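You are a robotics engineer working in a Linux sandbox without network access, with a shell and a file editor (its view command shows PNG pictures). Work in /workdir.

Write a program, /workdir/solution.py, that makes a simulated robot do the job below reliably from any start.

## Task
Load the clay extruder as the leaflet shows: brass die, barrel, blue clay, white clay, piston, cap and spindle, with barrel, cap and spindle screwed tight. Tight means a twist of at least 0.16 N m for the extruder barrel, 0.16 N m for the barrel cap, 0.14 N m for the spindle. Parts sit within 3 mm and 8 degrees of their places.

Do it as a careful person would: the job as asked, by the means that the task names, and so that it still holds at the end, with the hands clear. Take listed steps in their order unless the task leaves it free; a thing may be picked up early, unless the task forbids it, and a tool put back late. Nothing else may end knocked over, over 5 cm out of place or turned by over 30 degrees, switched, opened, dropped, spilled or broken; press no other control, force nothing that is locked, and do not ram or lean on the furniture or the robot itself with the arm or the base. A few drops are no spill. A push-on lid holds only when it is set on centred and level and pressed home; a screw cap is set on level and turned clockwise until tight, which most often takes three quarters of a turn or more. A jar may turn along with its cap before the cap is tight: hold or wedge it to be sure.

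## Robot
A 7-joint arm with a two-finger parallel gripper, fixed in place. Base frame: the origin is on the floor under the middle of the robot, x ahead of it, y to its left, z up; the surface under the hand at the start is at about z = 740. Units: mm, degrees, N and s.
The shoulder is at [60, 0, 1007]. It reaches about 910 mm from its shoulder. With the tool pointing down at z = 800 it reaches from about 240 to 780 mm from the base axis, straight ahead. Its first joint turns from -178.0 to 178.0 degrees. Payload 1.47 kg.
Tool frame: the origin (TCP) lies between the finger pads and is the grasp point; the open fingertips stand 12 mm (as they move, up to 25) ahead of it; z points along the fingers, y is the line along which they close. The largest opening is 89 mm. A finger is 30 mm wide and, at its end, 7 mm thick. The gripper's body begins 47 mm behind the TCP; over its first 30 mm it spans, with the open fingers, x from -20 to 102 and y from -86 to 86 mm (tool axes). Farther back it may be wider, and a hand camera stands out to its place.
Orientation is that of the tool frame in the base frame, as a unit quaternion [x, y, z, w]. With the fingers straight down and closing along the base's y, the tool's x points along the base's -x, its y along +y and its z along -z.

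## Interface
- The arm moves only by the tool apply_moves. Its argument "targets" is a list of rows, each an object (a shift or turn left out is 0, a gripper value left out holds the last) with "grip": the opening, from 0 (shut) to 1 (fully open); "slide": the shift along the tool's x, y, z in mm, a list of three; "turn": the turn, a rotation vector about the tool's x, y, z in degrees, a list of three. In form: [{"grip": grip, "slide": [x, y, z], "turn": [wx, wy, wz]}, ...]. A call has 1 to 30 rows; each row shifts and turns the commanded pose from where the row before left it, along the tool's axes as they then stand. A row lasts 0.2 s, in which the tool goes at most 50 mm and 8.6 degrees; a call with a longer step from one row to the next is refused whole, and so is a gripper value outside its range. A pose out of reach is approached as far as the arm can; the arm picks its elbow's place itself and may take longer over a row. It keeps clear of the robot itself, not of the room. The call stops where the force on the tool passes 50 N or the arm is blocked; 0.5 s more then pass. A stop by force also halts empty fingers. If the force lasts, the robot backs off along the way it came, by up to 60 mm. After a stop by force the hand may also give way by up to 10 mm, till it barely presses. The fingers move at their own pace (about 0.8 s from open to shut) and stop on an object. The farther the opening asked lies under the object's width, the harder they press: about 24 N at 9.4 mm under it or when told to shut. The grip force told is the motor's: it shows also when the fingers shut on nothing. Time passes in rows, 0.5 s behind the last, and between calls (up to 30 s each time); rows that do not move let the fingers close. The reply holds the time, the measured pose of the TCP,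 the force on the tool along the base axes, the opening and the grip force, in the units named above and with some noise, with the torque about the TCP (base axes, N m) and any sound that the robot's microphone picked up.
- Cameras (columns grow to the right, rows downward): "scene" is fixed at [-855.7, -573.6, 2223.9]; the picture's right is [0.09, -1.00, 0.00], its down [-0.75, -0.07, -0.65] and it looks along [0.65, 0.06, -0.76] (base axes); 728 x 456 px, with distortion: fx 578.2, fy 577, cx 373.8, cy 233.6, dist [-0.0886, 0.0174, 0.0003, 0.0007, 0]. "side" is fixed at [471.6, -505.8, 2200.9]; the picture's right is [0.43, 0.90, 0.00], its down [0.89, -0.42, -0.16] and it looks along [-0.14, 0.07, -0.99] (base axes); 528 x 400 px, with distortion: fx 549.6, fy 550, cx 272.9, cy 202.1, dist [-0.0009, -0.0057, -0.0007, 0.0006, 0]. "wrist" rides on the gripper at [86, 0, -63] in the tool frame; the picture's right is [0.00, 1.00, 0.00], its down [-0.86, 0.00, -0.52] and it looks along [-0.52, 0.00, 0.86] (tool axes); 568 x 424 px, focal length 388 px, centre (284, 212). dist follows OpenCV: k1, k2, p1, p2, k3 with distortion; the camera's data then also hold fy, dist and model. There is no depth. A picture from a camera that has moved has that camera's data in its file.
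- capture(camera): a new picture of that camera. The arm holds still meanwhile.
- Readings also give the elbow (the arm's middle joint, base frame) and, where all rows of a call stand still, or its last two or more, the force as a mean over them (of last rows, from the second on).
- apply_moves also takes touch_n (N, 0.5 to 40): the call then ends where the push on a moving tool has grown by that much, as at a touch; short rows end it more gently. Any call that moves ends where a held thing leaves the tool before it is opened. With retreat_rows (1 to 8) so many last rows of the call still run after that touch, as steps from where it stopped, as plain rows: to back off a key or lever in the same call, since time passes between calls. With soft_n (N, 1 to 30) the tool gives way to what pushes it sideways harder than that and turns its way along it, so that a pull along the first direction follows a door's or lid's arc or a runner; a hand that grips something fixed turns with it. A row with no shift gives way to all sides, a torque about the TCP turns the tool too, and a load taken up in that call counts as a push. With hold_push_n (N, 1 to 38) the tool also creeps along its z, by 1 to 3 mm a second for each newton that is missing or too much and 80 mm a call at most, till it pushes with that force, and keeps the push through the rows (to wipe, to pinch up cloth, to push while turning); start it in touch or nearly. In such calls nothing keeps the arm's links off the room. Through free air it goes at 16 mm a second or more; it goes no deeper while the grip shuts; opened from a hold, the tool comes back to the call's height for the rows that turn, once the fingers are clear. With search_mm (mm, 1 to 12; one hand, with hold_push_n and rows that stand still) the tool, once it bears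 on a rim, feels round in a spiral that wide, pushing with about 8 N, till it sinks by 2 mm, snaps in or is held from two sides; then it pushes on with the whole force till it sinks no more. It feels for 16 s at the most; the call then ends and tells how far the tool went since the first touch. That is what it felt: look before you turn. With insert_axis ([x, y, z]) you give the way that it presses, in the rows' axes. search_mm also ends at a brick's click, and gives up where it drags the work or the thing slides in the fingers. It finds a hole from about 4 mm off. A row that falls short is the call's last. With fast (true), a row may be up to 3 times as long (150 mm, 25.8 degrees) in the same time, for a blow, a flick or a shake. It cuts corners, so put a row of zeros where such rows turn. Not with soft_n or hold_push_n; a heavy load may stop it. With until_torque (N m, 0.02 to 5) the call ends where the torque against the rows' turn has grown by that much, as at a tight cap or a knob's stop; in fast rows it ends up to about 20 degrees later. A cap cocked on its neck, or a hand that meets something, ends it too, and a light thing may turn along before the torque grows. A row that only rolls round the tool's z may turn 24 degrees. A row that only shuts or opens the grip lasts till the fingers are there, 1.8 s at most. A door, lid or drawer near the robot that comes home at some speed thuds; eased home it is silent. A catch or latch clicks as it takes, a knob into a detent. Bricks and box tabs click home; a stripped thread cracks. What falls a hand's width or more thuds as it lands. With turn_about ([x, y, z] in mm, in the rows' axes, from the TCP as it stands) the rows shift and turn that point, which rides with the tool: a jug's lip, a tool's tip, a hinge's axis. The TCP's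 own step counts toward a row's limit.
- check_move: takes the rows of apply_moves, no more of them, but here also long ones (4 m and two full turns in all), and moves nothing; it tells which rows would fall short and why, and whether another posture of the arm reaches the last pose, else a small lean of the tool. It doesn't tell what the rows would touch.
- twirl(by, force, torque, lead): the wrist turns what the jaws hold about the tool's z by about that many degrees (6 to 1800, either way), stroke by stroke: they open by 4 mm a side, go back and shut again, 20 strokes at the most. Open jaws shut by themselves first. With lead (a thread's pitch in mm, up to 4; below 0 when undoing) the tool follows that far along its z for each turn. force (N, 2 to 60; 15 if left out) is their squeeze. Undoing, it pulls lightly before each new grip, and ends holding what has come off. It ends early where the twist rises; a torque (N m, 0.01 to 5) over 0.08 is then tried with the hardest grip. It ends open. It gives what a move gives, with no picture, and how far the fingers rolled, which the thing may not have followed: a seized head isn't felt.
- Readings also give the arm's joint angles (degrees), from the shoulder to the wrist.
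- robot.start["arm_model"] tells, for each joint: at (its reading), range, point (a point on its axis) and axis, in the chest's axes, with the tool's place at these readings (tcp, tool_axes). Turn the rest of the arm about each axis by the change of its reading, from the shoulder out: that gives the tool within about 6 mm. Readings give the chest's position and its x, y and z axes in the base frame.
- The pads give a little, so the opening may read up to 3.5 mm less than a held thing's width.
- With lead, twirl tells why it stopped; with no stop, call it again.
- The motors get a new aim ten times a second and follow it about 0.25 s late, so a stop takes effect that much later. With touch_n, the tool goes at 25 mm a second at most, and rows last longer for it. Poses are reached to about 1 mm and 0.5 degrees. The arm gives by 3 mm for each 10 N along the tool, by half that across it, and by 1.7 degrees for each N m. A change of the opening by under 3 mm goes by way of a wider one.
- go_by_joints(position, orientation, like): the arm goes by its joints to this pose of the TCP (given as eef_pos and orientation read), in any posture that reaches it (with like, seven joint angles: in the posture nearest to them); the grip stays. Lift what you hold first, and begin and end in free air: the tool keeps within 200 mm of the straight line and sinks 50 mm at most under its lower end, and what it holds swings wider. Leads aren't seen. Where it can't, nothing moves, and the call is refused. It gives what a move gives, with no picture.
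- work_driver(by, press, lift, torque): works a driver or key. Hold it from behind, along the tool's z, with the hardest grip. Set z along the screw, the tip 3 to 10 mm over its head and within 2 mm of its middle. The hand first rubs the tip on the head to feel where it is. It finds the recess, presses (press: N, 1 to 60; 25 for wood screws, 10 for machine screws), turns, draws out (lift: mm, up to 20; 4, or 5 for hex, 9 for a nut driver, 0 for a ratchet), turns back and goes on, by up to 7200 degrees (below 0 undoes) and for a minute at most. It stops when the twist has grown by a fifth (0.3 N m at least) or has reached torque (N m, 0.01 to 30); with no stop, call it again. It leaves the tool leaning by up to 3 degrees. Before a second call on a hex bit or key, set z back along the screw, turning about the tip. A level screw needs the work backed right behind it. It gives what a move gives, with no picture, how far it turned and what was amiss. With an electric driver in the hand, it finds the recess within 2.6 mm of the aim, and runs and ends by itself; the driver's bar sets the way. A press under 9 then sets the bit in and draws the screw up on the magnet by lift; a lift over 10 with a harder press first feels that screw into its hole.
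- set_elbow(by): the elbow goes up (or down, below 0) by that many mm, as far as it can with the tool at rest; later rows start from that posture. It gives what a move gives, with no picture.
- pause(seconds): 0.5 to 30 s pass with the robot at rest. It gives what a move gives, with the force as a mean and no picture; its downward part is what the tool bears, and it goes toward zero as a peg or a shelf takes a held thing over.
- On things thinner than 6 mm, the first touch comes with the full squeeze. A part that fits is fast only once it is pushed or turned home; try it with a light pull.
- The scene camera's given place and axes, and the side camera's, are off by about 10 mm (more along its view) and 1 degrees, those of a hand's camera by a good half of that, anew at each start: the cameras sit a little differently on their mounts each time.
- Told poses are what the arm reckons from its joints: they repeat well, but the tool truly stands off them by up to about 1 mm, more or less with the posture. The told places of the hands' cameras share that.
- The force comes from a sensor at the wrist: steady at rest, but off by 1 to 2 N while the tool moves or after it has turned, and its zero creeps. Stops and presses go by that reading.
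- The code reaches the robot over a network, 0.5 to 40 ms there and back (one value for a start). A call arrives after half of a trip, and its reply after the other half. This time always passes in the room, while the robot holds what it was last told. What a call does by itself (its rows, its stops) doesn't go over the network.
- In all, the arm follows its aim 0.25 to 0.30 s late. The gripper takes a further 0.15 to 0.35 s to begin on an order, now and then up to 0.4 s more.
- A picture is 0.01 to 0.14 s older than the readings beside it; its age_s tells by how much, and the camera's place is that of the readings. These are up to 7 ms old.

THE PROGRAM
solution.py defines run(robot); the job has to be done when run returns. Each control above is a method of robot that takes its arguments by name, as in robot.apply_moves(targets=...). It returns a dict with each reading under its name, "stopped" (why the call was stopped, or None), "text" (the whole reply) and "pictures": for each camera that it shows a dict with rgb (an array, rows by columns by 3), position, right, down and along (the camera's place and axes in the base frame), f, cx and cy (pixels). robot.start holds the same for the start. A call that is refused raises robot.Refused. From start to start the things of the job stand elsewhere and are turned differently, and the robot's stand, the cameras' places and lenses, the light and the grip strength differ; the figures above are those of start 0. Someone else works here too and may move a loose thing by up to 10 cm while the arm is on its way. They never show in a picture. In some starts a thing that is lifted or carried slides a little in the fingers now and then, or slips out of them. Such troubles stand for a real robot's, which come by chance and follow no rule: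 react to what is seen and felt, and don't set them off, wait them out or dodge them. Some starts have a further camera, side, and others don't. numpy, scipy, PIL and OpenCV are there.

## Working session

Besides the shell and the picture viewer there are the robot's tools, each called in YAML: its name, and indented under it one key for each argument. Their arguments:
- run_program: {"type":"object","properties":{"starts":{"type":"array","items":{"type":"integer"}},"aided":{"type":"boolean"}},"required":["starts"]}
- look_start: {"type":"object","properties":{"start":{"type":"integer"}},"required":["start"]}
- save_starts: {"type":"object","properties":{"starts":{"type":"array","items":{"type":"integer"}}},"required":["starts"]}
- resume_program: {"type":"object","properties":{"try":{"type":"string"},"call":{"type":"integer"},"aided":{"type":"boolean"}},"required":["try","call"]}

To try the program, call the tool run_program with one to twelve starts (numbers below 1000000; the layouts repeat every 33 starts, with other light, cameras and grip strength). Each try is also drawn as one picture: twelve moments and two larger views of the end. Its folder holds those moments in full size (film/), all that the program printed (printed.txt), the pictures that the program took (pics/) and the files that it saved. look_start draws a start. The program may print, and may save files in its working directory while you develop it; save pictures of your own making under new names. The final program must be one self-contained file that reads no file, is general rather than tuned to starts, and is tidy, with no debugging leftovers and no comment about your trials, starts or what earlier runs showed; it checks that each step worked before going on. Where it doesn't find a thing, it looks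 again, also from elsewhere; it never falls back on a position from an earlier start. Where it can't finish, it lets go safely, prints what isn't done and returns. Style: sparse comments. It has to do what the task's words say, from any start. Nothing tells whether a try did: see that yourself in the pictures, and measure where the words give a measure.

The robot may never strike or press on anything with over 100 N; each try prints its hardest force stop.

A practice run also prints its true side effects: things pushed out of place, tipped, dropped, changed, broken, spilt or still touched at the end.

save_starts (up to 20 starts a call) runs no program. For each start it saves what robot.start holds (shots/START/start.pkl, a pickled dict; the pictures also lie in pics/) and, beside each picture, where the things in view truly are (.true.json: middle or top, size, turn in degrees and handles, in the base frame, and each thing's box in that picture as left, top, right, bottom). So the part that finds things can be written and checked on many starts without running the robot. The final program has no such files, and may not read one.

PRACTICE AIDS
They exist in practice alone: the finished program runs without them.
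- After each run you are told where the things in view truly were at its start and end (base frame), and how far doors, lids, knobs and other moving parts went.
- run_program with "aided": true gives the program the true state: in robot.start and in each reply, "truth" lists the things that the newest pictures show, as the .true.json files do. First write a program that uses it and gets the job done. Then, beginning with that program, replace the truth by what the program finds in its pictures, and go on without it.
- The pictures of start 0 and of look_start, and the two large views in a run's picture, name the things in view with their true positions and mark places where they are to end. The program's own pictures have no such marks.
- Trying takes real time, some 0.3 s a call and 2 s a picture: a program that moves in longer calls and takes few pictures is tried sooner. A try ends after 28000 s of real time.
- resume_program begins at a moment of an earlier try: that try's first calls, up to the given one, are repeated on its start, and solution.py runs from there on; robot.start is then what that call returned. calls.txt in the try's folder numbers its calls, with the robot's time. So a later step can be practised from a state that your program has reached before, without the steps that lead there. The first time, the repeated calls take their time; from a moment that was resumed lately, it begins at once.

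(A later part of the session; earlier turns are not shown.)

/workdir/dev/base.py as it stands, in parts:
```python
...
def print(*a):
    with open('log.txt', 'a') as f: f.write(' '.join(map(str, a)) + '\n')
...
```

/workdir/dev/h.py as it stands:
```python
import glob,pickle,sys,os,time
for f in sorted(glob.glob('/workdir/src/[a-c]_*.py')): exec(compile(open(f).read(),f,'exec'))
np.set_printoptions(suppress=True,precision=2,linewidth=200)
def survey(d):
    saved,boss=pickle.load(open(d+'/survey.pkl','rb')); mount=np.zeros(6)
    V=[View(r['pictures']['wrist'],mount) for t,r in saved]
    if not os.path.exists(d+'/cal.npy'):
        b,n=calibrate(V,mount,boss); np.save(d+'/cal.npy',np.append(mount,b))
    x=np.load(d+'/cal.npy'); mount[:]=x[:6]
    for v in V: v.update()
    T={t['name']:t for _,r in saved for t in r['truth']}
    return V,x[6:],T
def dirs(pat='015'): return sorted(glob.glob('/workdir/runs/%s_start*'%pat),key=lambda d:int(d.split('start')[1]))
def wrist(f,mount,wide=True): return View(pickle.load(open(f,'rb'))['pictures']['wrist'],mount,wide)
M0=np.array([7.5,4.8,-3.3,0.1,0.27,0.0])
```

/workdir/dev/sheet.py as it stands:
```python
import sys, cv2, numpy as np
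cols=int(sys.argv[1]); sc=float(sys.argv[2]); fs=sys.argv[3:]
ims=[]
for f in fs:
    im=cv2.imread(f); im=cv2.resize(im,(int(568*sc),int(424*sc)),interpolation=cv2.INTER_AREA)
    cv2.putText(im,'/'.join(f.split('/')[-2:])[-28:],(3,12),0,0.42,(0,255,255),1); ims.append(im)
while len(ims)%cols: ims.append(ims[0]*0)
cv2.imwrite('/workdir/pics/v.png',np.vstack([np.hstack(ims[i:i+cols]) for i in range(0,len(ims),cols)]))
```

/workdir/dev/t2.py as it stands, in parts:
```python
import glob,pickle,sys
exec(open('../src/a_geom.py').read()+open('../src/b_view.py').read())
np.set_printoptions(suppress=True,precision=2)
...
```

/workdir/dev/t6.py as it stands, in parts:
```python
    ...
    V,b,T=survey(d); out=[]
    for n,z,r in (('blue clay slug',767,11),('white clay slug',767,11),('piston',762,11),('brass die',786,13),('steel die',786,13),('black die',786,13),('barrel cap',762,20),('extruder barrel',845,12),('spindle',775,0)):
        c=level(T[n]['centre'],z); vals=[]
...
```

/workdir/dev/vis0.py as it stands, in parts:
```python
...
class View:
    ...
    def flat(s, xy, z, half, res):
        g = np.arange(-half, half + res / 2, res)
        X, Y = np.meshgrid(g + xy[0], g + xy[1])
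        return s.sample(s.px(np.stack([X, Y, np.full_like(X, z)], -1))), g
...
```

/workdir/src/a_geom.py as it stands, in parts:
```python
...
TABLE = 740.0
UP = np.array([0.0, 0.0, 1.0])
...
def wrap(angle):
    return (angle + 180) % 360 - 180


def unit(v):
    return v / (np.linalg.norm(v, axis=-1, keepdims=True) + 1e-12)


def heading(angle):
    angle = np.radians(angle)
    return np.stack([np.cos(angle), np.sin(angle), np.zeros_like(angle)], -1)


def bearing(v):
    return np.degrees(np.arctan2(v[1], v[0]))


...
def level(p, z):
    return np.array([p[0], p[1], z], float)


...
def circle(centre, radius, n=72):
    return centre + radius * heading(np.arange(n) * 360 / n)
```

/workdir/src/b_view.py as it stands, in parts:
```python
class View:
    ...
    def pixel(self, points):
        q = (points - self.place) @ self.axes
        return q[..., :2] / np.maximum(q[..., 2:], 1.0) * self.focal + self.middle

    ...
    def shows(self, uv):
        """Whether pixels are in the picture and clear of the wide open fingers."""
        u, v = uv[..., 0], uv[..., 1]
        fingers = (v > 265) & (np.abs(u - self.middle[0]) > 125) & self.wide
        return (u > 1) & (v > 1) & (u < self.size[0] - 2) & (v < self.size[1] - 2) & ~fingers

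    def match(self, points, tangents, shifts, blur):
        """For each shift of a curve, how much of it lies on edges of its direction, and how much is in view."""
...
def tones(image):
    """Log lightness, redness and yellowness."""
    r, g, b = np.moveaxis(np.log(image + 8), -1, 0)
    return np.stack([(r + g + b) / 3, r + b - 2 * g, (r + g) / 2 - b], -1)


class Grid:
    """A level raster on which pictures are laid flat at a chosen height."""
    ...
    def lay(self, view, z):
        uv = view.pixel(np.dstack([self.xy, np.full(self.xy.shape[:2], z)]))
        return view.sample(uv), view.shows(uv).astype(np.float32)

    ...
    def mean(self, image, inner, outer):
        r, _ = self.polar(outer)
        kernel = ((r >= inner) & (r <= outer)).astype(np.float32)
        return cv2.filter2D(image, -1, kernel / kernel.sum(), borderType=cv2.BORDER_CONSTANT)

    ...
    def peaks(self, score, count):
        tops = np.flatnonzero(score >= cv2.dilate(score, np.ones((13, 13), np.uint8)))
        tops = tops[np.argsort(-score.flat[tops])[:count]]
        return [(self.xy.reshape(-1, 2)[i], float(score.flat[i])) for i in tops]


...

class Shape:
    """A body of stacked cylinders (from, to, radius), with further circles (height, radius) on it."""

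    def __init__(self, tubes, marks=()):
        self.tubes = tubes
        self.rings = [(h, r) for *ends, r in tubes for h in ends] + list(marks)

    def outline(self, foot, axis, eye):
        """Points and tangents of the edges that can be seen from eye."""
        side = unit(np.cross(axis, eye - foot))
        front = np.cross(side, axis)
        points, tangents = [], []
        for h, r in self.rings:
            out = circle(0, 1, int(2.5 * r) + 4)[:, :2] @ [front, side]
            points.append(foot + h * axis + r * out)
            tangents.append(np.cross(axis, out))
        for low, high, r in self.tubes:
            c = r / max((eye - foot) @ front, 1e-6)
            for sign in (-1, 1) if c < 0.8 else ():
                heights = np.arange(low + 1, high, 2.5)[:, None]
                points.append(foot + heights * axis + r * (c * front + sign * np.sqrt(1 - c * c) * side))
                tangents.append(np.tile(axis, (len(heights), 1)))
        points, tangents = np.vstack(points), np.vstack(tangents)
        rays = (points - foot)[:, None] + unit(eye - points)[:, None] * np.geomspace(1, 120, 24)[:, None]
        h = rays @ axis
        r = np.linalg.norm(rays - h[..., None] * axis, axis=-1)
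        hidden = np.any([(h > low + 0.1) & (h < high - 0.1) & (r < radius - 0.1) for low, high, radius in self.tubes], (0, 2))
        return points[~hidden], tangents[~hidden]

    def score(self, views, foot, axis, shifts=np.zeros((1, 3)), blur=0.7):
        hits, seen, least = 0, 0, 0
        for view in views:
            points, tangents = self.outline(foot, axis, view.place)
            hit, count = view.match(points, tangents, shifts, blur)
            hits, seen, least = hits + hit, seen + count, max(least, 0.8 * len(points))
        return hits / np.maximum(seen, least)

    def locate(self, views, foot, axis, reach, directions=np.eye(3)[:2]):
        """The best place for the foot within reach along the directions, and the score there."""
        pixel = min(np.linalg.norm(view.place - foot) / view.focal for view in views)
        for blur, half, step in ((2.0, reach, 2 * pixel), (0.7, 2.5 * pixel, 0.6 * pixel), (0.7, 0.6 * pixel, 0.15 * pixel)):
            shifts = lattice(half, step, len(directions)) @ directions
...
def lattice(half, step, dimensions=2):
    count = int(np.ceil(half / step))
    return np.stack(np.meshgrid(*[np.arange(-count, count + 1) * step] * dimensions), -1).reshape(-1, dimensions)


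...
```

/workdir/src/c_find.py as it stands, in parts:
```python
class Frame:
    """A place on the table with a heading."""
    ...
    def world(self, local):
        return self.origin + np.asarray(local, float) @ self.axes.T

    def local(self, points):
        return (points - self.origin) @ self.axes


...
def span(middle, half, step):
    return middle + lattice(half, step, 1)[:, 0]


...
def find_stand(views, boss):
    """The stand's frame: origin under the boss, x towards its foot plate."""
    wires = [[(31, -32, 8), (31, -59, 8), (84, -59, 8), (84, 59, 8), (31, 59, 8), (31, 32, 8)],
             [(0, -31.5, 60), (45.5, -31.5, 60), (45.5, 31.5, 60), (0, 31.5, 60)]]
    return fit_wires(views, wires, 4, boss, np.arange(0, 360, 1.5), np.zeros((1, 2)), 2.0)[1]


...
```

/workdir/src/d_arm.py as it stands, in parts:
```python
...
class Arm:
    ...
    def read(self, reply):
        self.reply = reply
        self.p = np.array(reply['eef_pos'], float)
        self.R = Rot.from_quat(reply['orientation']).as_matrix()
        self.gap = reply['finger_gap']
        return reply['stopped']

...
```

```bash
cd /workdir/dev; cat > t7.py <<'E'
from h import *
# radial / axial edge profiles of parts from the start-0 close-ups
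D='../runs/005_start0/'
def prof(V,foot,axis,hs,rs,name):
    S=np.zeros((len(hs),len(rs)))
    for i,h in enumerate(hs):
        for j,r in enumerate(rs):
            S[i,j]=Shape([(h-0.01,h,r)]).score(V,foot,axis)[0]
    pk=np.argwhere((S>=cv2.dilate(S,np.ones((5,5)))) & (S>0.16))
    print(name,sorted([(round(float(hs[i]),1),round(float(rs[j]),1),round(float(S[i,j]),2)) for i,j in pk],key=lambda t:-t[2])[:9])
for name,c,sh,H,R in (('cap',[295,-258],Shape([(0,22,26),(22,30,11.5)],[(30,6)]),34,28),('die',[545,-170],Shape([(36,46,18)]),0,0),('piston',[652,-251],Shape([(0,22,16)]),26,18),('barrel',[538,-466],Shape([(0,20,25),(20,105,20.5)],[(105,17.3)]),110,27),('blue',[147,-578],Shape([(0,27,16)]),31,18)):
    V=[wrist(f,M0) for f in sorted(glob.glob(D+name+'?.pkl'))]
    f,s=sh.locate(V,level(c,740),UP,6); print(name,f-level(c,740),round(s,2))
    if name=='die': prof(V,f,UP,np.arange(30,50,1.),np.arange(14,21,.4),name)
    elif name=='barrel': prof(V,f,UP,np.r_[np.arange(-3,30,1.),np.arange(85,110,1.)],np.arange(15,R,.4),name)
    else: prof(V,f,UP,np.arange(-3,H,1.),np.arange(4 if name=='cap' else 12,R,.4),name)
E
time python3 t7.py; cd ..; python3 dev/sheet.py 4 0.8 runs/005_start0/{spindle,barrel}?.png runs/005_start0/{cap1,piston1,die1,die0}.png
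```

```text
cap [-0.55 -1.27  0.  ] 0.41
cap [(21.0, 26.0, 0.47), (23.0, 24.0, 0.44), (23.0, 11.6, 0.37), (30.0, 6.4, 0.37), (29.0, 10.8, 0.36), (32.0, 10.8, 0.33), (26.0, 6.8, 0.3), (28.0, 4.8, 0.28), (3.0, 27.6, 0.27)]
die [-0.45 -1.67  0.  ] 0.33
die [(45.0, 17.6, 0.39), (40.0, 18.4, 0.27), (35.0, 19.2, 0.25), (36.0, 17.6, 0.25), (42.0, 20.8, 0.22)]
piston [-0.35 -2.01  0.  ] 0.45
piston [(22.0, 16.0, 0.49), (24.0, 14.8, 0.45), (12.0, 16.8, 0.29), (2.0, 17.6, 0.27)]
barrel [-0.61 -0.71  0.  ] 0.29
barrel [(104.0, 17.4, 0.5), (93.0, 21.0, 0.32), (21.0, 17.0, 0.3), (11.0, 17.8, 0.27), (27.0, 25.0, 0.26), (29.0, 16.2, 0.26), (-2.0, 18.6, 0.24), (-3.0, 26.6, 0.22), (4.0, 25.4, 0.19)]
blue [ 1.63 -0.02  0.  ] 0.4
blue [(27.0, 15.2, 0.41), (2.0, 17.2, 0.38)]
real	0m13.674s
user	0m13.682s
sys	0m0.168s
```

View /workdir/pics/v.png

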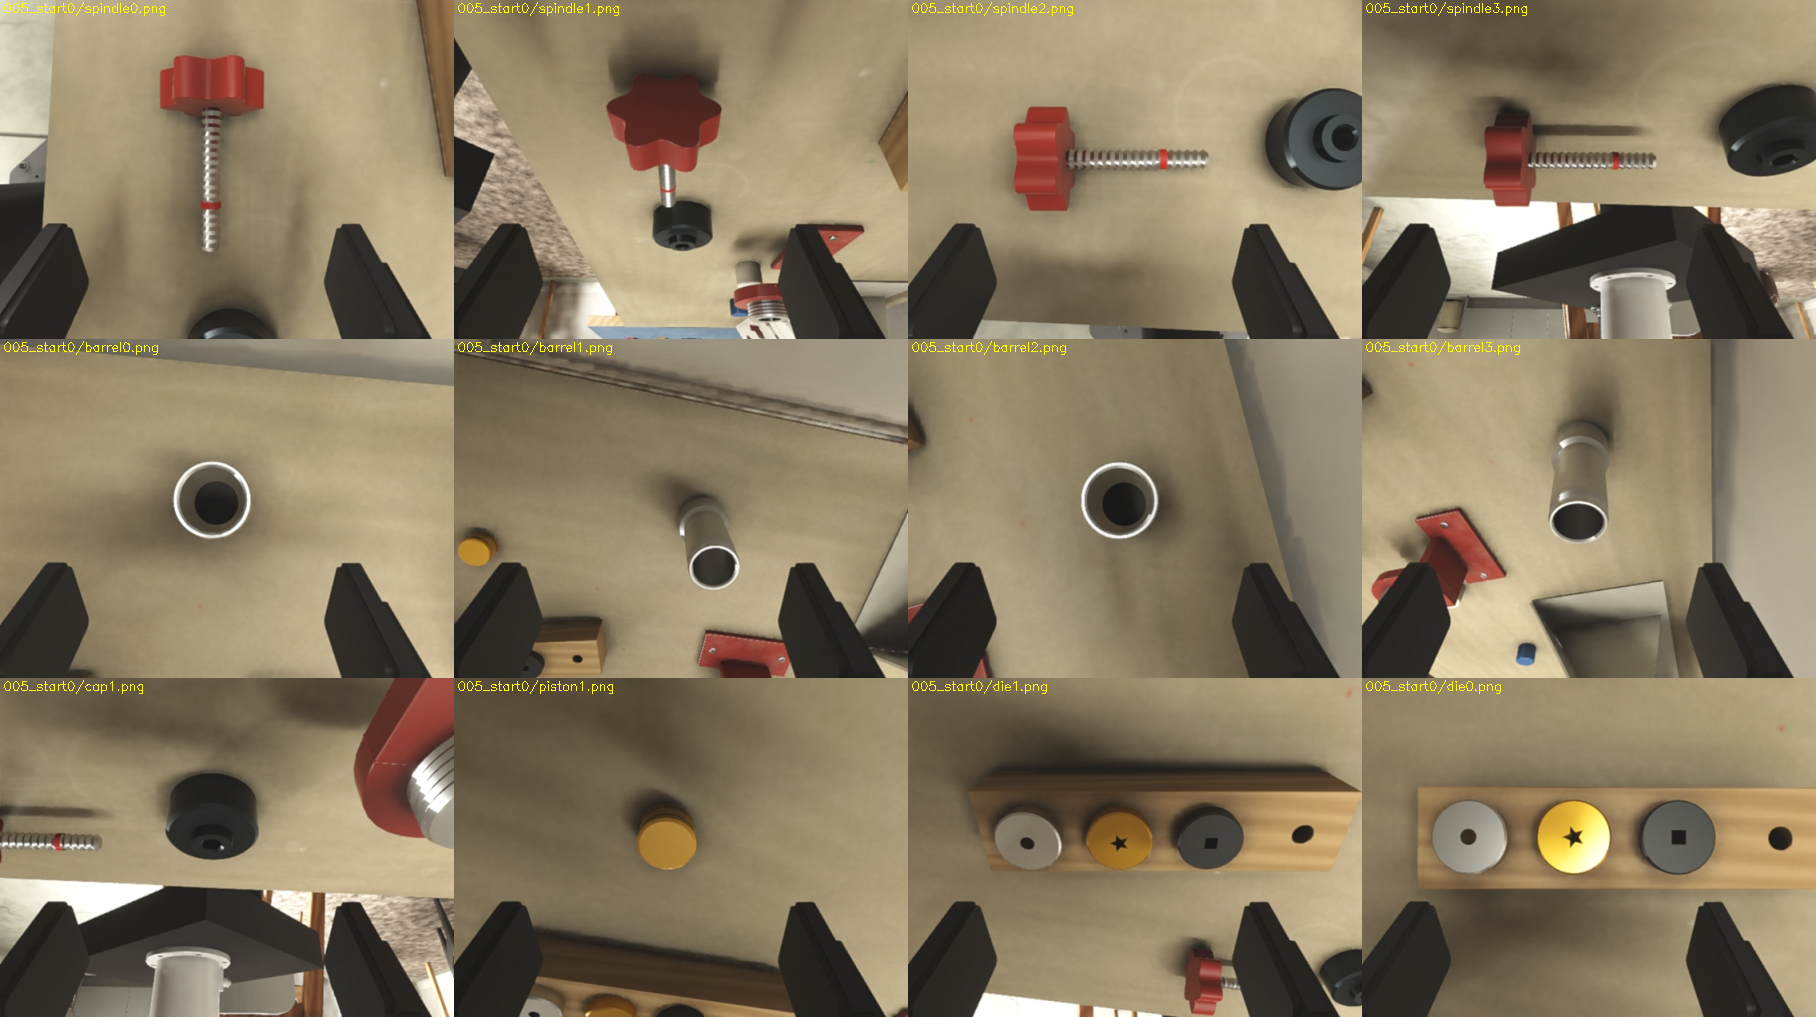

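```bash
cd /workdir/src; python3 - <<'E'
s=open('b_view.py').read()
i=s.index("class Shape:"); j=s.index("    def score(self, views")
s=s[:i]+'''class Shape:
    """A body of stacked cylinders (from, to, radius, depth of six lobes), with further circles (height, radius)."""

    def __init__(self, tubes, marks=()):
        self.tubes = [(*tube, 0)[:4] for tube in tubes]
        self.rings = [(h, r, lobe) for *ends, r, lobe in self.tubes for h in ends] + [(*mark, 0) for mark in marks]

    def outline(self, foot, axis, eye):
        """Points and tangents of the edges that can be seen from eye."""
        side = unit(np.cross(axis, eye - foot))
        front = np.cross(side, axis)
        tips = unit(np.cross(axis, UP)) if abs(axis[2]) < 0.3 else side
        points, tangents = [], []
        for h, r, lobe in self.rings:
            phi = np.linspace(0, 2 * np.pi, int(2.5 * r) + 4, endpoint=False)[:, None]
            out = np.cos(phi) * tips + np.sin(phi) * np.cross(axis, tips)
            points.append(foot + h * axis + (r + lobe * np.cos(6 * phi)) * out)
            tangents.append(unit(r * np.cross(axis, out) - 6 * lobe * np.sin(6 * phi) * out))
        for low, high, r, lobe in self.tubes:
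            c = r / max((eye - foot) @ front, 1e-6)
            for sign in (-1, 1) if c < 0.8 else ():
                out = sign * (r + lobe) * tips if lobe else r * (c * front + sign * np.sqrt(1 - c * c) * side)
                heights = np.arange(low + 1, high, 2.0)[:, None]
                points.append(foot + heights * axis + out)
                tangents.append(np.tile(axis, (len(heights), 1)))
        points, tangents = np.vstack(points), np.vstack(tangents)
        rays = (points - foot)[:, None] + unit(eye - points)[:, None] * np.geomspace(1, 120, 24)[:, None]
        h = rays @ axis
        r = np.linalg.norm(rays - h[..., None] * axis, axis=-1)
        hidden = np.any([(h > low + 0.1) & (h < high - 0.1) & (r < radius - 0.1)
                         for low, high, radius, _ in self.tubes], (0, 2))
        return points[~hidden], tangents[~hidden]

'''+s[j:]
open('b_view.py','w').write(s)
E
cat >> c_find.py <<'E'

class Part:
    """A part to be loaded. Heights run along its axis from the end that goes in first."""

    def __init__(self, name, shape, length, width, tone, spread, probe):
        self.name, self.shape, self.length, self.width = name, shape, length, width
        self.tone, self.spread, self.probe = np.array(tone), np.array(spread), probe
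        self.foot, self.axis = None, UP

    def point(self, height):
        return self.foot + height * self.axis

    def likeness(self, tone):
        return 1 / (1 + (((tone - self.tone) / self.spread) ** 2).sum(-1) / 5) ** 2


def make_parts():
    """Tones are relative to the table's; probe is the height at which they show."""
    slug = Shape([(0, 27, 15.5)])
    return [
        Part('brass die', Shape([(14, 23.6, 17.9)]), 24, 36, (-0.1, -0.55, 0.75), (0.5, 0.25, 0.3), 24),
        Part('barrel', Shape([(0, 26, 25), (26, 104.6, 20.4)], [(104.6, 17.4)]), 105, 41,
             (-0.7, 0.06, -0.12), (0.45, 0.12, 0.18), 105),
        Part('blue clay', slug, 27, 31, (-0.3, 0.12, -0.66), (0.45, 0.15, 0.18), 27),
        Part('white clay', slug, 27, 31, (0.28, 0.05, -0.15), (0.22, 0.1, 0.1), 27),
        Part('piston', Shape([(0, 22, 16)]), 22, 32, (0, -0.53, 0.75), (0.4, 0.22, 0.25), 22),
        Part('cap', Shape([(0, 21.3, 26), (21.3, 29.6, 11.2)], [(30, 6.3)]), 30, 52,
             (-0.75, 0.07, -0.3), (0.4, 0.12, 0.2), 22),
        Part('spindle', Shape([(0, 68, 4.7), (68, 88, 22.8, 2.7)], [(18, 5), (21.5, 5)]), 88, 51,
             (-0.5, 0.8, 0.3), (0.5, 0.28, 0.22), 78),
    ]


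def tone_map(views, grid, z):
    """The median tone at height z over the views, relative to the table round about."""
    layers = []
    for view in views:
        image, seen = grid.lay(view, z)
        if seen.any():
            table = cv2.medianBlur(image.astype(np.uint8), int(110 / grid.pitch) * 2 + 1)
            layers.append(np.where(seen[..., None] > 0, tones(image) - tones(table.astype(np.float32)), np.inf))
    if not layers:
        return np.full(grid.xy.shape[:2] + (3,), 9.0)
    layers = np.sort(layers, axis=0)
    count = np.isfinite(layers).sum(0)
    pick = [np.take_along_axis(layers, np.maximum(i, 0)[None], 0)[0] for i in ((count - 1) // 2, count // 2)]
    return np.where(count > 0, (pick[0] + pick[1]) / 2, 9.0)


def nearest_views(views, point, count=4):
    views = [v for v in views if v.shows(v.pixel(circle(point, 15, 6))).all()]
    return sorted(views, key=lambda v: np.linalg.norm(v.place - point))[:count]


def fit_lying(part, views, centre, yaws):
    """The best level pose of a part whose probe point is near centre."""
    best = None
    for reach, blur, step in ((10, 2.0, 2.5), (2.4, 0.7, 0.8), (0.6, 0.7, 0.3)):
        shifts = np.pad(lattice(reach, step), ((0, 0), (0, 1)))
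        tried = [(part.shape.score(views, centre - part.probe * heading(a), heading(a), shifts, blur), a) for a in yaws]
        best, yaw = max(tried, key=lambda t: t[0].max())
        centre, yaws = centre + shifts[best.argmax()], span(yaw, 3 * step / 1.25, step / 1.25)
    return centre - part.probe * heading(yaw), heading(yaw), float(best.max())


def spot(part, views, grid, allowed, rest, lying=False, count=5):
    """Places for a part, best first, as (score, foot, axis). rest is the height of its foot."""
    z = rest + (0 if lying else part.probe)
    like = grid.mean(part.likeness(tone_map(views, grid, z + (8 if lying else 0))).astype(np.float32), 0, 12)
    found = []
    for xy, colour in grid.peaks(like * allowed(grid.xy), count):
        near = nearest_views(views, level(xy, z))
        if colour < 0.12 or not near:
            continue
        if lying:
            foot, axis, edges = fit_lying(part, near, level(xy, z), np.arange(0, 360, 8))
        else:
            axis, (foot, edges) = UP, part.shape.locate(near, level(xy, rest), UP, 14)
        there = np.linalg.norm(grid.xy - (foot + part.probe * axis)[:2], axis=-1).argmin()
        found.append((edges * min(1.0, like.flat[there] / 0.5), foot, axis))
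    return sorted(found, key=lambda f: -f[0])

E
python3 - <<'E'
s=open('b_view.py').read()
s=s.replace("np.ones((13, 13), np.uint8)))\n        tops","np.ones((int(14 / self.pitch) * 2 + 1,) * 2, np.uint8)))\n        tops")
open('b_view.py','w').write(s)
E
cat > ../dev/t8.py <<'E'
from h import *
NAMES=['brass die','extruder barrel','blue clay slug','white clay slug','piston','barrel cap','spindle']
for d in dirs():
    V,b,T=survey(d); st=find_stand(V[:5],b); tb=Frame(st.world([-200,0,0]),st.yaw); L=T['leaflet']; es=Frame(np.array(L['centre'])-96.5*heading(L['yaw']+90),L['yaw']+90)
    grid=Grid(tb.world([282,0,0]),(280,620),4,tb.yaw)
    def allowed(xy):
        q=es.local(np.dstack([xy,0*xy[...,0]])); return ~((q[...,0]>0)&(np.abs(q[...,1])<210))
    out=[]; t0=time.time()
    for p,n in zip(make_parts(),NAMES):
        r=spot(p,V,grid,allowed,763 if n=='spindle' else 762 if n=='brass die' else 740,n=='spindle',8 if n=='spindle' else 5)
        e=[np.linalg.norm((f+a*p.length/2-T[n]['centre'])[:2]) for s,f,a in r]
        wrong=[s for (s,f,a),x in zip(r,e) if x>8]
        out.append('%s %.2f/%.2f e%.1f'%(p.name[:4],r[0][0],max(wrong+[0]),e[0])+(' a%.0f'%wrap(bearing(r[0][2])+90-T[n]['yaw']) if n=='spindle' else ''))
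    print(d[-2:],' | '.join(out),'%.1fs'%(time.time()-t0))
E
cd ../dev; python3 t8.py
```

```text
t0 bras 0.43/0.26 e1.4 | barr 0.27/0.12 e1.1 | blue 0.57/0.09 e1.5 | whit 0.46/0.18 e2.3 | pist 0.49/0.18 e2.2 | cap 0.45/0.12 e1.6 | spin 0.21/0.08 e1.3 a0 4.9s
t1 bras 0.48/0.20 e1.5 | barr 0.36/0.07 e1.4 | blue 0.58/0.14 e1.6 | whit 0.52/0.11 e0.4 | pist 0.52/0.22 e0.6 | cap 0.43/0.17 e1.0 | spin 0.22/0.11 e2.1 a1 5.5s
t2 bras 0.38/0.21 e1.0 | barr 0.08/0.08 e156.1 | blue 0.52/0.07 e0.9 | whit 0.49/0.12 e0.5 | pist 0.47/0.16 e1.4 | cap 0.40/0.10 e1.4 | spin 0.17/0.07 e2.2 a-2 6.0s
t3 bras 0.28/0.18 e1.4 | barr 0.33/0.03 e0.5 | blue 0.58/0.09 e1.1 | whit 0.47/0.13 e0.8 | pist 0.48/0.12 e1.0 | cap 0.41/0.11 e0.6 | spin 0.24/0.09 e0.9 a0 5.0s
t5 bras 0.36/0.18 e2.9 | barr 0.33/0.14 e2.0 | blue 0.54/0.11 e2.2 | whit 0.48/0.12 e2.4 | pist 0.47/0.16 e1.7 | cap 0.41/0.11 e1.7 | spin 0.20/0.08 e2.4 a0 6.2s
t6 bras 0.40/0.18 e2.2 | barr 0.29/0.14 e1.0 | blue 0.52/0.12 e1.2 | whit 0.50/0.12 e1.4 | pist 0.47/0.17 e0.9 | cap 0.43/0.11 e1.4 | spin 0.20/0.06 e2.2 a0 6.2s
t7 bras 0.53/0.20 e1.2 | barr 0.41/0.19 e1.6 | blue 0.60/0.09 e1.5 | whit 0.51/0.14 e1.5 | pist 0.54/0.20 e1.1 | cap 0.47/0.17 e2.0 | spin 0.21/0.09 e0.8 a0 6.4s
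14 bras 0.31/0.25 e2.5 | barr 0.27/0.05 e2.5 | blue 0.49/0.07 e1.1 | whit 0.31/0.15 e0.9 | pist 0.46/0.15 e0.7 | cap 0.37/0.13 e2.3 | spin 0.15/0.15 e70.2 a-179 6.0s
21 bras 0.40/0.26 e1.7 | barr 0.37/0.08 e1.2 | blue 0.62/0.10 e0.6 | whit 0.49/0.13 e0.2 | pist 0.52/0.17 e1.3 | cap 0.48/0.17 e1.2 | spin 0.22/0.09 e2.6 a1 4.7s
23 bras 0.48/0.29 e1.5 | barr 0.28/0.11 e1.8 | blue 0.54/0.10 e1.8 | whit 0.50/0.15 e1.7 | pist 0.52/0.25 e1.5 | cap 0.34/0.14 e2.5 | spin 0.16/0.07 e0.7 a-2 5.7s
27 bras 0.41/0.20 e1.4 | barr 0.34/0.08 e1.3 | blue 0.58/0.14 e1.0 | whit 0.49/0.11 e0.9 | pist 0.49/0.17 e0.8 | cap 0.46/0.11 e1.3 | spin 0.21/0.08 e0.9 a0 6.5s
32 bras 0.40/0.26 e0.9 | barr 0.32/0.14 e0.9 | blue 0.57/0.08 e1.5 | whit 0.45/0.12 e1.4 | pist 0.51/0.17 e1.0 | cap 0.44/0.12 e1.2 | spin 0.21/0.09 e6.6 a-1 5.9s
```

```bash
cd /workdir/src; python3 - <<'E'
s=open('c_find.py').read()
i=s.index("def tone_map"); j=s.index("    if not layers:")
s=s[:i]+'''def tone_map(views, grid, bare, z):
    """The median tone at height z over the views, relative to that of the bare table round about."""
    layers = []
    for view in views:
        table, seen = grid.lay(view, TABLE)
        if (seen & bare).sum() * grid.pitch ** 2 > 5000:
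            table[~(seen & bare)] = np.median(table[seen & bare], 0)
            table = cv2.medianBlur(table.astype(np.uint8), int(110 / grid.pitch) * 2 + 1).astype(np.float32)
            image, seen = grid.lay(view, z)
            layers.append(np.where(seen[..., None], tones(image) - tones(table), np.inf))
'''+s[j:]
s=s.replace("def spot(part, views, grid, allowed,","def spot(part, views, grid, bare,").replace("tone_map(views, grid, z +","tone_map(views, grid, bare, z +").replace("like * allowed(grid.xy)","like * bare")
open('c_find.py','w').write(s)
s=open('b_view.py').read()
s=s.replace("view.shows(uv).astype(np.float32)","view.shows(uv)").replace("return cv2.filter2D(image, -1, kernel / kernel.sum()","return cv2.filter2D(image.astype(np.float32), -1, kernel / kernel.sum()")
open('b_view.py','w').write(s)
s=open('c_find.py').read().replace("(8 if lying else 0))).astype(np.float32), 0, 12)","(8 if lying else 0))), 0, 12)"); open('c_find.py','w').write(s)
E
cd ../dev; sed -i 's/r=spot(p,V,grid,allowed,/r=spot(p,V,grid,allowed(grid.xy),/' t8.py; python3 t8.py; cd ..; python3 dev/sheet.py 4 0.8 $(ls runs/015_start14/pics/*wrist.png | tail -13 | head -8)
```

```text
t0 bras 0.43/0.26 e1.3 | barr 0.27/0.14 e1.1 | blue 0.57/0.08 e1.5 | whit 0.46/0.10 e2.3 | pist 0.49/0.18 e2.2 | cap 0.45/0.12 e1.6 | spin 0.21/0.07 e1.3 a0 7.0s
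t1 bras 0.48/0.20 e1.5 | barr 0.36/0.08 e1.4 | blue 0.58/0.14 e1.6 | whit 0.10/0.10 e589.9 | pist 0.52/0.22 e0.6 | cap 0.43/0.17 e1.0 | spin 0.22/0.11 e2.1 a1 6.4s
t2 bras 0.38/0.21 e1.1 | barr 0.06/0.06 e409.4 | blue 0.52/0.07 e0.9 | whit 0.10/0.10 e614.8 | pist 0.47/0.16 e1.4 | cap 0.40/0.10 e1.4 | spin 0.17/0.08 e2.2 a-2 9.3s
t3 bras 0.31/0.18 e1.4 | barr 0.33/0.09 e0.5 | blue 0.58/0.07 e1.2 | whit 0.47/0.07 e0.8 | pist 0.48/0.14 e1.0 | cap 0.41/0.11 e0.8 | spin 0.24/0.09 e0.9 a0 10.3s
t5 bras 0.36/0.18 e2.9 | barr 0.33/0.07 e2.0 | blue 0.54/0.11 e2.2 | whit 0.48/0.10 e2.4 | pist 0.47/0.16 e1.7 | cap 0.41/0.12 e1.7 | spin 0.20/0.08 e2.4 a0 7.1s
t6 bras 0.40/0.18 e2.2 | barr 0.29/0.04 e1.0 | blue 0.52/0.13 e1.2 | whit 0.50/0.08 e1.4 | pist 0.47/0.17 e0.9 | cap 0.43/0.11 e1.4 | spin 0.20/0.06 e2.2 a-0 7.3s
t7 bras 0.53/0.20 e1.1 | barr 0.41/0.03 e1.6 | blue 0.60/0.09 e1.5 | whit 0.51/0.11 e1.5 | pist 0.54/0.20 e1.1 | cap 0.47/0.16 e2.1 | spin 0.21/0.09 e0.8 a0 6.6s
14 bras 0.31/0.25 e2.5 | barr 0.27/0.14 e2.5 | blue 0.49/0.07 e1.1 | whit 0.31/0.15 e0.8 | pist 0.46/0.15 e0.7 | cap 0.37/0.14 e2.3 | spin 0.15/0.15 e70.2 a-179 7.0s
21 bras 0.40/0.26 e1.7 | barr 0.37/0.06 e1.2 | blue 0.62/0.10 e0.5 | whit 0.49/0.13 e0.2 | pist 0.52/0.17 e1.3 | cap 0.47/0.16 e1.2 | spin 0.22/0.09 e2.6 a1 6.8s
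23 bras 0.48/0.29 e1.5 | barr 0.28/0.08 e1.8 | blue 0.54/0.08 e1.8 | whit 0.50/0.15 e1.7 | pist 0.52/0.25 e1.5 | cap 0.34/0.14 e2.5 | spin 0.16/0.07 e0.7 a-2 8.0s
27 bras 0.41/0.20 e1.4 | barr 0.34/0.08 e1.3 | blue 0.58/0.14 e1.0 | whit 0.49/0.07 e0.9 | pist 0.49/0.17 e0.8 | cap 0.46/0.11 e1.4 | spin 0.21/0.08 e0.9 a0 8.6s
32 bras 0.40/0.26 e0.9 | barr 0.32/0.03 e0.9 | blue 0.57/0.07 e1.5 | whit 0.45/0.12 e1.4 | pist 0.51/0.17 e1.0 | cap 0.44/0.14 e1.2 | spin 0.21/0.09 e6.6 a-1 8.3s
```

View /workdir/pics/v.png

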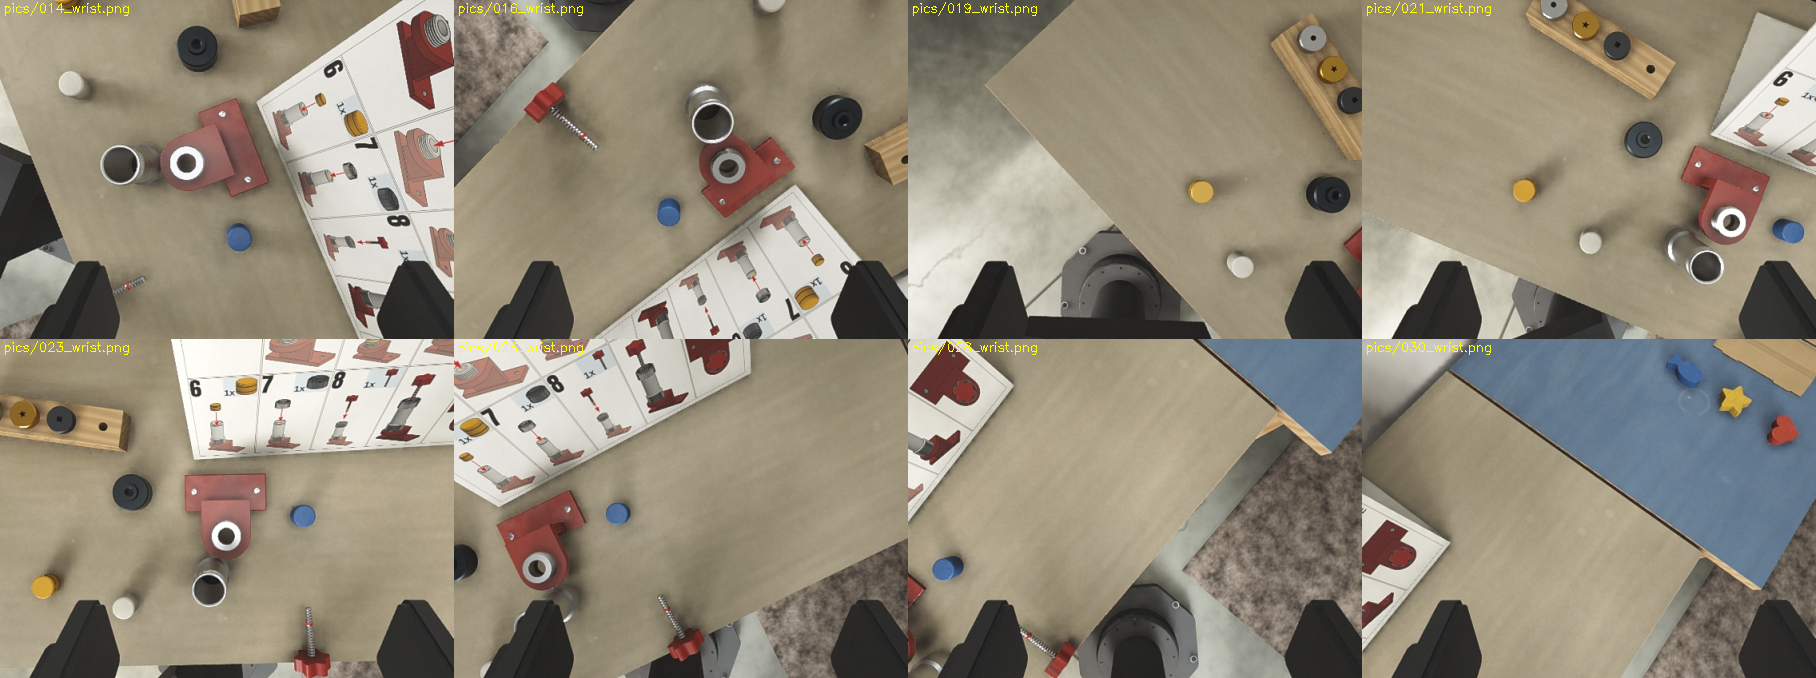

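```bash
cd /workdir/src; python3 - <<'E'
s=open('c_find.py').read()
i=s.index("def spot(part")
s=s[:i]+'''def spot(part, views, grid, bare, free, rest, lying=False):
    """Places for a part, best first, as (score, foot, axis). rest is the height of its foot."""
    z = rest + (0 if lying else part.probe)
    colour = grid.mean(part.likeness(tone_map(views, grid, bare, z + (8 if lying else 0))), 0, 12)
    promise = colour * (free & (colour > 0.1))
    if not lying and promise.any():
        rim = circle(level((0, 0), z), part.face, 32)
        shifts = np.pad(grid.xy[promise > 0], ((0, 0), (0, 1)))
        hits, seen = np.sum([v.match(rim, unit(np.cross(UP, rim)), shifts, 2.0) for v in views], 0)
        promise[promise > 0] = np.minimum(promise[promise > 0], 0.5) * hits / (seen + len(rim))
    found = []
    for xy, value in grid.peaks(promise, 8 if lying else 4):
        near = nearest_views(views, level(xy, z))
        if value <= 0 or not near:
            continue
        if lying:
            foot, axis, edges = fit_lying(part, near, level(xy, z), np.arange(0, 360, 8))
        else:
            axis, (foot, edges) = UP, part.shape.locate(near, level(xy, rest), UP, 6)
        there = np.linalg.norm(grid.xy - (foot + part.probe * axis)[:2], axis=-1).argmin()
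        found.append((edges * min(1.0, colour.flat[there] / 0.5), foot, axis))
    return sorted(found, key=lambda f: -f[0])

'''
s=s.replace("def __init__(self, name, shape, length, width, tone, spread, probe):","def __init__(self, name, shape, length, width, tone, spread, probe, face):").replace("self.tone, self.spread, self.probe = np.array(tone), np.array(spread), probe","self.tone, self.spread, self.probe, self.face = np.array(tone), np.array(spread), probe, face")
for a,b in (("0.3), 24),","0.3), 23.6, 17.9),"),("0.18), 105),","0.18), 104.6, 17.4),"),("0.18), 27),","0.18), 27, 15.5),"),("0.1), 27),","0.1), 27, 15.5),"),("0.25), 22),","0.25), 22, 16),"),("0.2), 22),","0.2), 21.3, 26),"),("0.22), 78),","0.22), 78, 22.8),")):
    assert a in s; s=s.replace(a,b)
s=s.replace("probe is the height at which they show.","they show at the height probe, on a disc of the radius face.")
open('c_find.py','w').write(s)
s=open('../dev/t8.py').read()
s=s.replace("grid=Grid(tb.world([282,0,0]),(280,620),4,tb.yaw)","grid=Grid(tb.world([262,0,0]),(300,620),3.5,tb.yaw); free=None; loc=tb.local(np.dstack([grid.xy,0*grid.xy[...,0]]))")
s=s.replace("r=spot(p,V,grid,allowed(grid.xy),","r=spot(p,V,grid,allowed(grid.xy)&(loc[...,0]>0),allowed(grid.xy),").replace(",8 if n=='spindle' else 5)",")")
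open('../dev/t8.py','w').write(s)
E
cd ../dev;  python3 t8.py
```

```text
t0 bras 0.42/0.26 e1.3 | barr 0.27/0.19 e1.1 | blue 0.57/0.10 e1.7 | whit 0.46/0.16 e2.2 | pist 0.49/0.18 e2.2 | cap 0.45/0.13 e1.7 | spin 0.21/0.08 e0.9 a0 14.8s
t1 bras 0.48/0.20 e1.4 | barr 0.36/0.16 e1.4 | blue 0.58/0.14 e1.6 | whit 0.52/0.23 e0.4 | pist 0.52/0.22 e0.6 | cap 0.43/0.17 e1.1 | spin 0.22/0.11 e2.2 a1 17.0s
t2 bras 0.38/0.21 e1.0 | barr 0.28/0.16 e0.5 | blue 0.52/0.08 e1.0 | whit 0.49/0.14 e0.6 | pist 0.47/0.16 e1.4 | cap 0.40/0.12 e1.4 | spin 0.17/0.08 e2.2 a-2 19.7s
t3 bras 0.31/0.18 e1.5 | barr 0.33/0.18 e0.5 | blue 0.58/0.11 e1.1 | whit 0.47/0.20 e0.8 | pist 0.48/0.13 e0.8 | cap 0.41/0.12 e0.6 | spin 0.24/0.10 e0.7 a0 17.4s
t5 bras 0.36/0.18 e2.9 | barr 0.33/0.18 e2.0 | blue 0.54/0.13 e2.3 | whit 0.48/0.20 e2.5 | pist 0.47/0.16 e1.6 | cap 0.41/0.11 e1.7 | spin 0.20/0.08 e2.4 a0 13.2s
t6 bras 0.40/0.18 e2.2 | barr 0.29/0.17 e1.1 | blue 0.52/0.14 e1.3 | whit 0.50/0.14 e1.4 | pist 0.47/0.17 e1.0 | cap 0.43/0.12 e1.4 | spin 0.20/0.06 e2.1 a0 20.8s
t7 bras 0.53/0.20 e1.1 | barr 0.41/0.20 e1.6 | blue 0.60/0.11 e1.3 | whit 0.51/0.22 e1.6 | pist 0.54/0.20 e1.2 | cap 0.47/0.18 e2.1 | spin 0.21/0.09 e0.8 a0 18.8s
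14 bras 0.31/0.25 e2.5 | barr 0.27/0.19 e2.6 | blue 0.49/0.09 e1.0 | whit 0.31/0.15 e0.7 | pist 0.46/0.15 e0.8 | cap 0.37/0.14 e2.2 | spin 0.15/0.15 e70.4 a-179 18.5s
21 bras 0.40/0.26 e1.7 | barr 0.37/0.23 e1.2 | blue 0.62/0.11 e0.6 | whit 0.49/0.17 e0.2 | pist 0.52/0.17 e1.2 | cap 0.48/0.16 e1.1 | spin 0.22/0.08 e2.7 a1 16.0s
23 bras 0.48/0.29 e1.7 | barr 0.28/0.19 e1.9 | blue 0.54/0.12 e1.7 | whit 0.50/0.27 e1.7 | pist 0.52/0.25 e1.5 | cap 0.34/0.18 e2.5 | spin 0.16/0.07 e1.0 a-1 14.8s
27 bras 0.41/0.20 e1.4 | barr 0.34/0.17 e1.5 | blue 0.58/0.12 e1.0 | whit 0.49/0.12 e1.0 | pist 0.49/0.17 e0.8 | cap 0.46/0.13 e1.4 | spin 0.21/0.07 e0.8 a0 17.0s
32 bras 0.40/0.26 e0.6 | barr 0.32/0.18 e0.9 | blue 0.57/0.10 e1.5 | whit 0.45/0.19 e1.6 | pist 0.51/0.17 e1.1 | cap 0.44/0.14 e1.1 | spin 0.21/0.09 e6.5 a-1 14.7s
```

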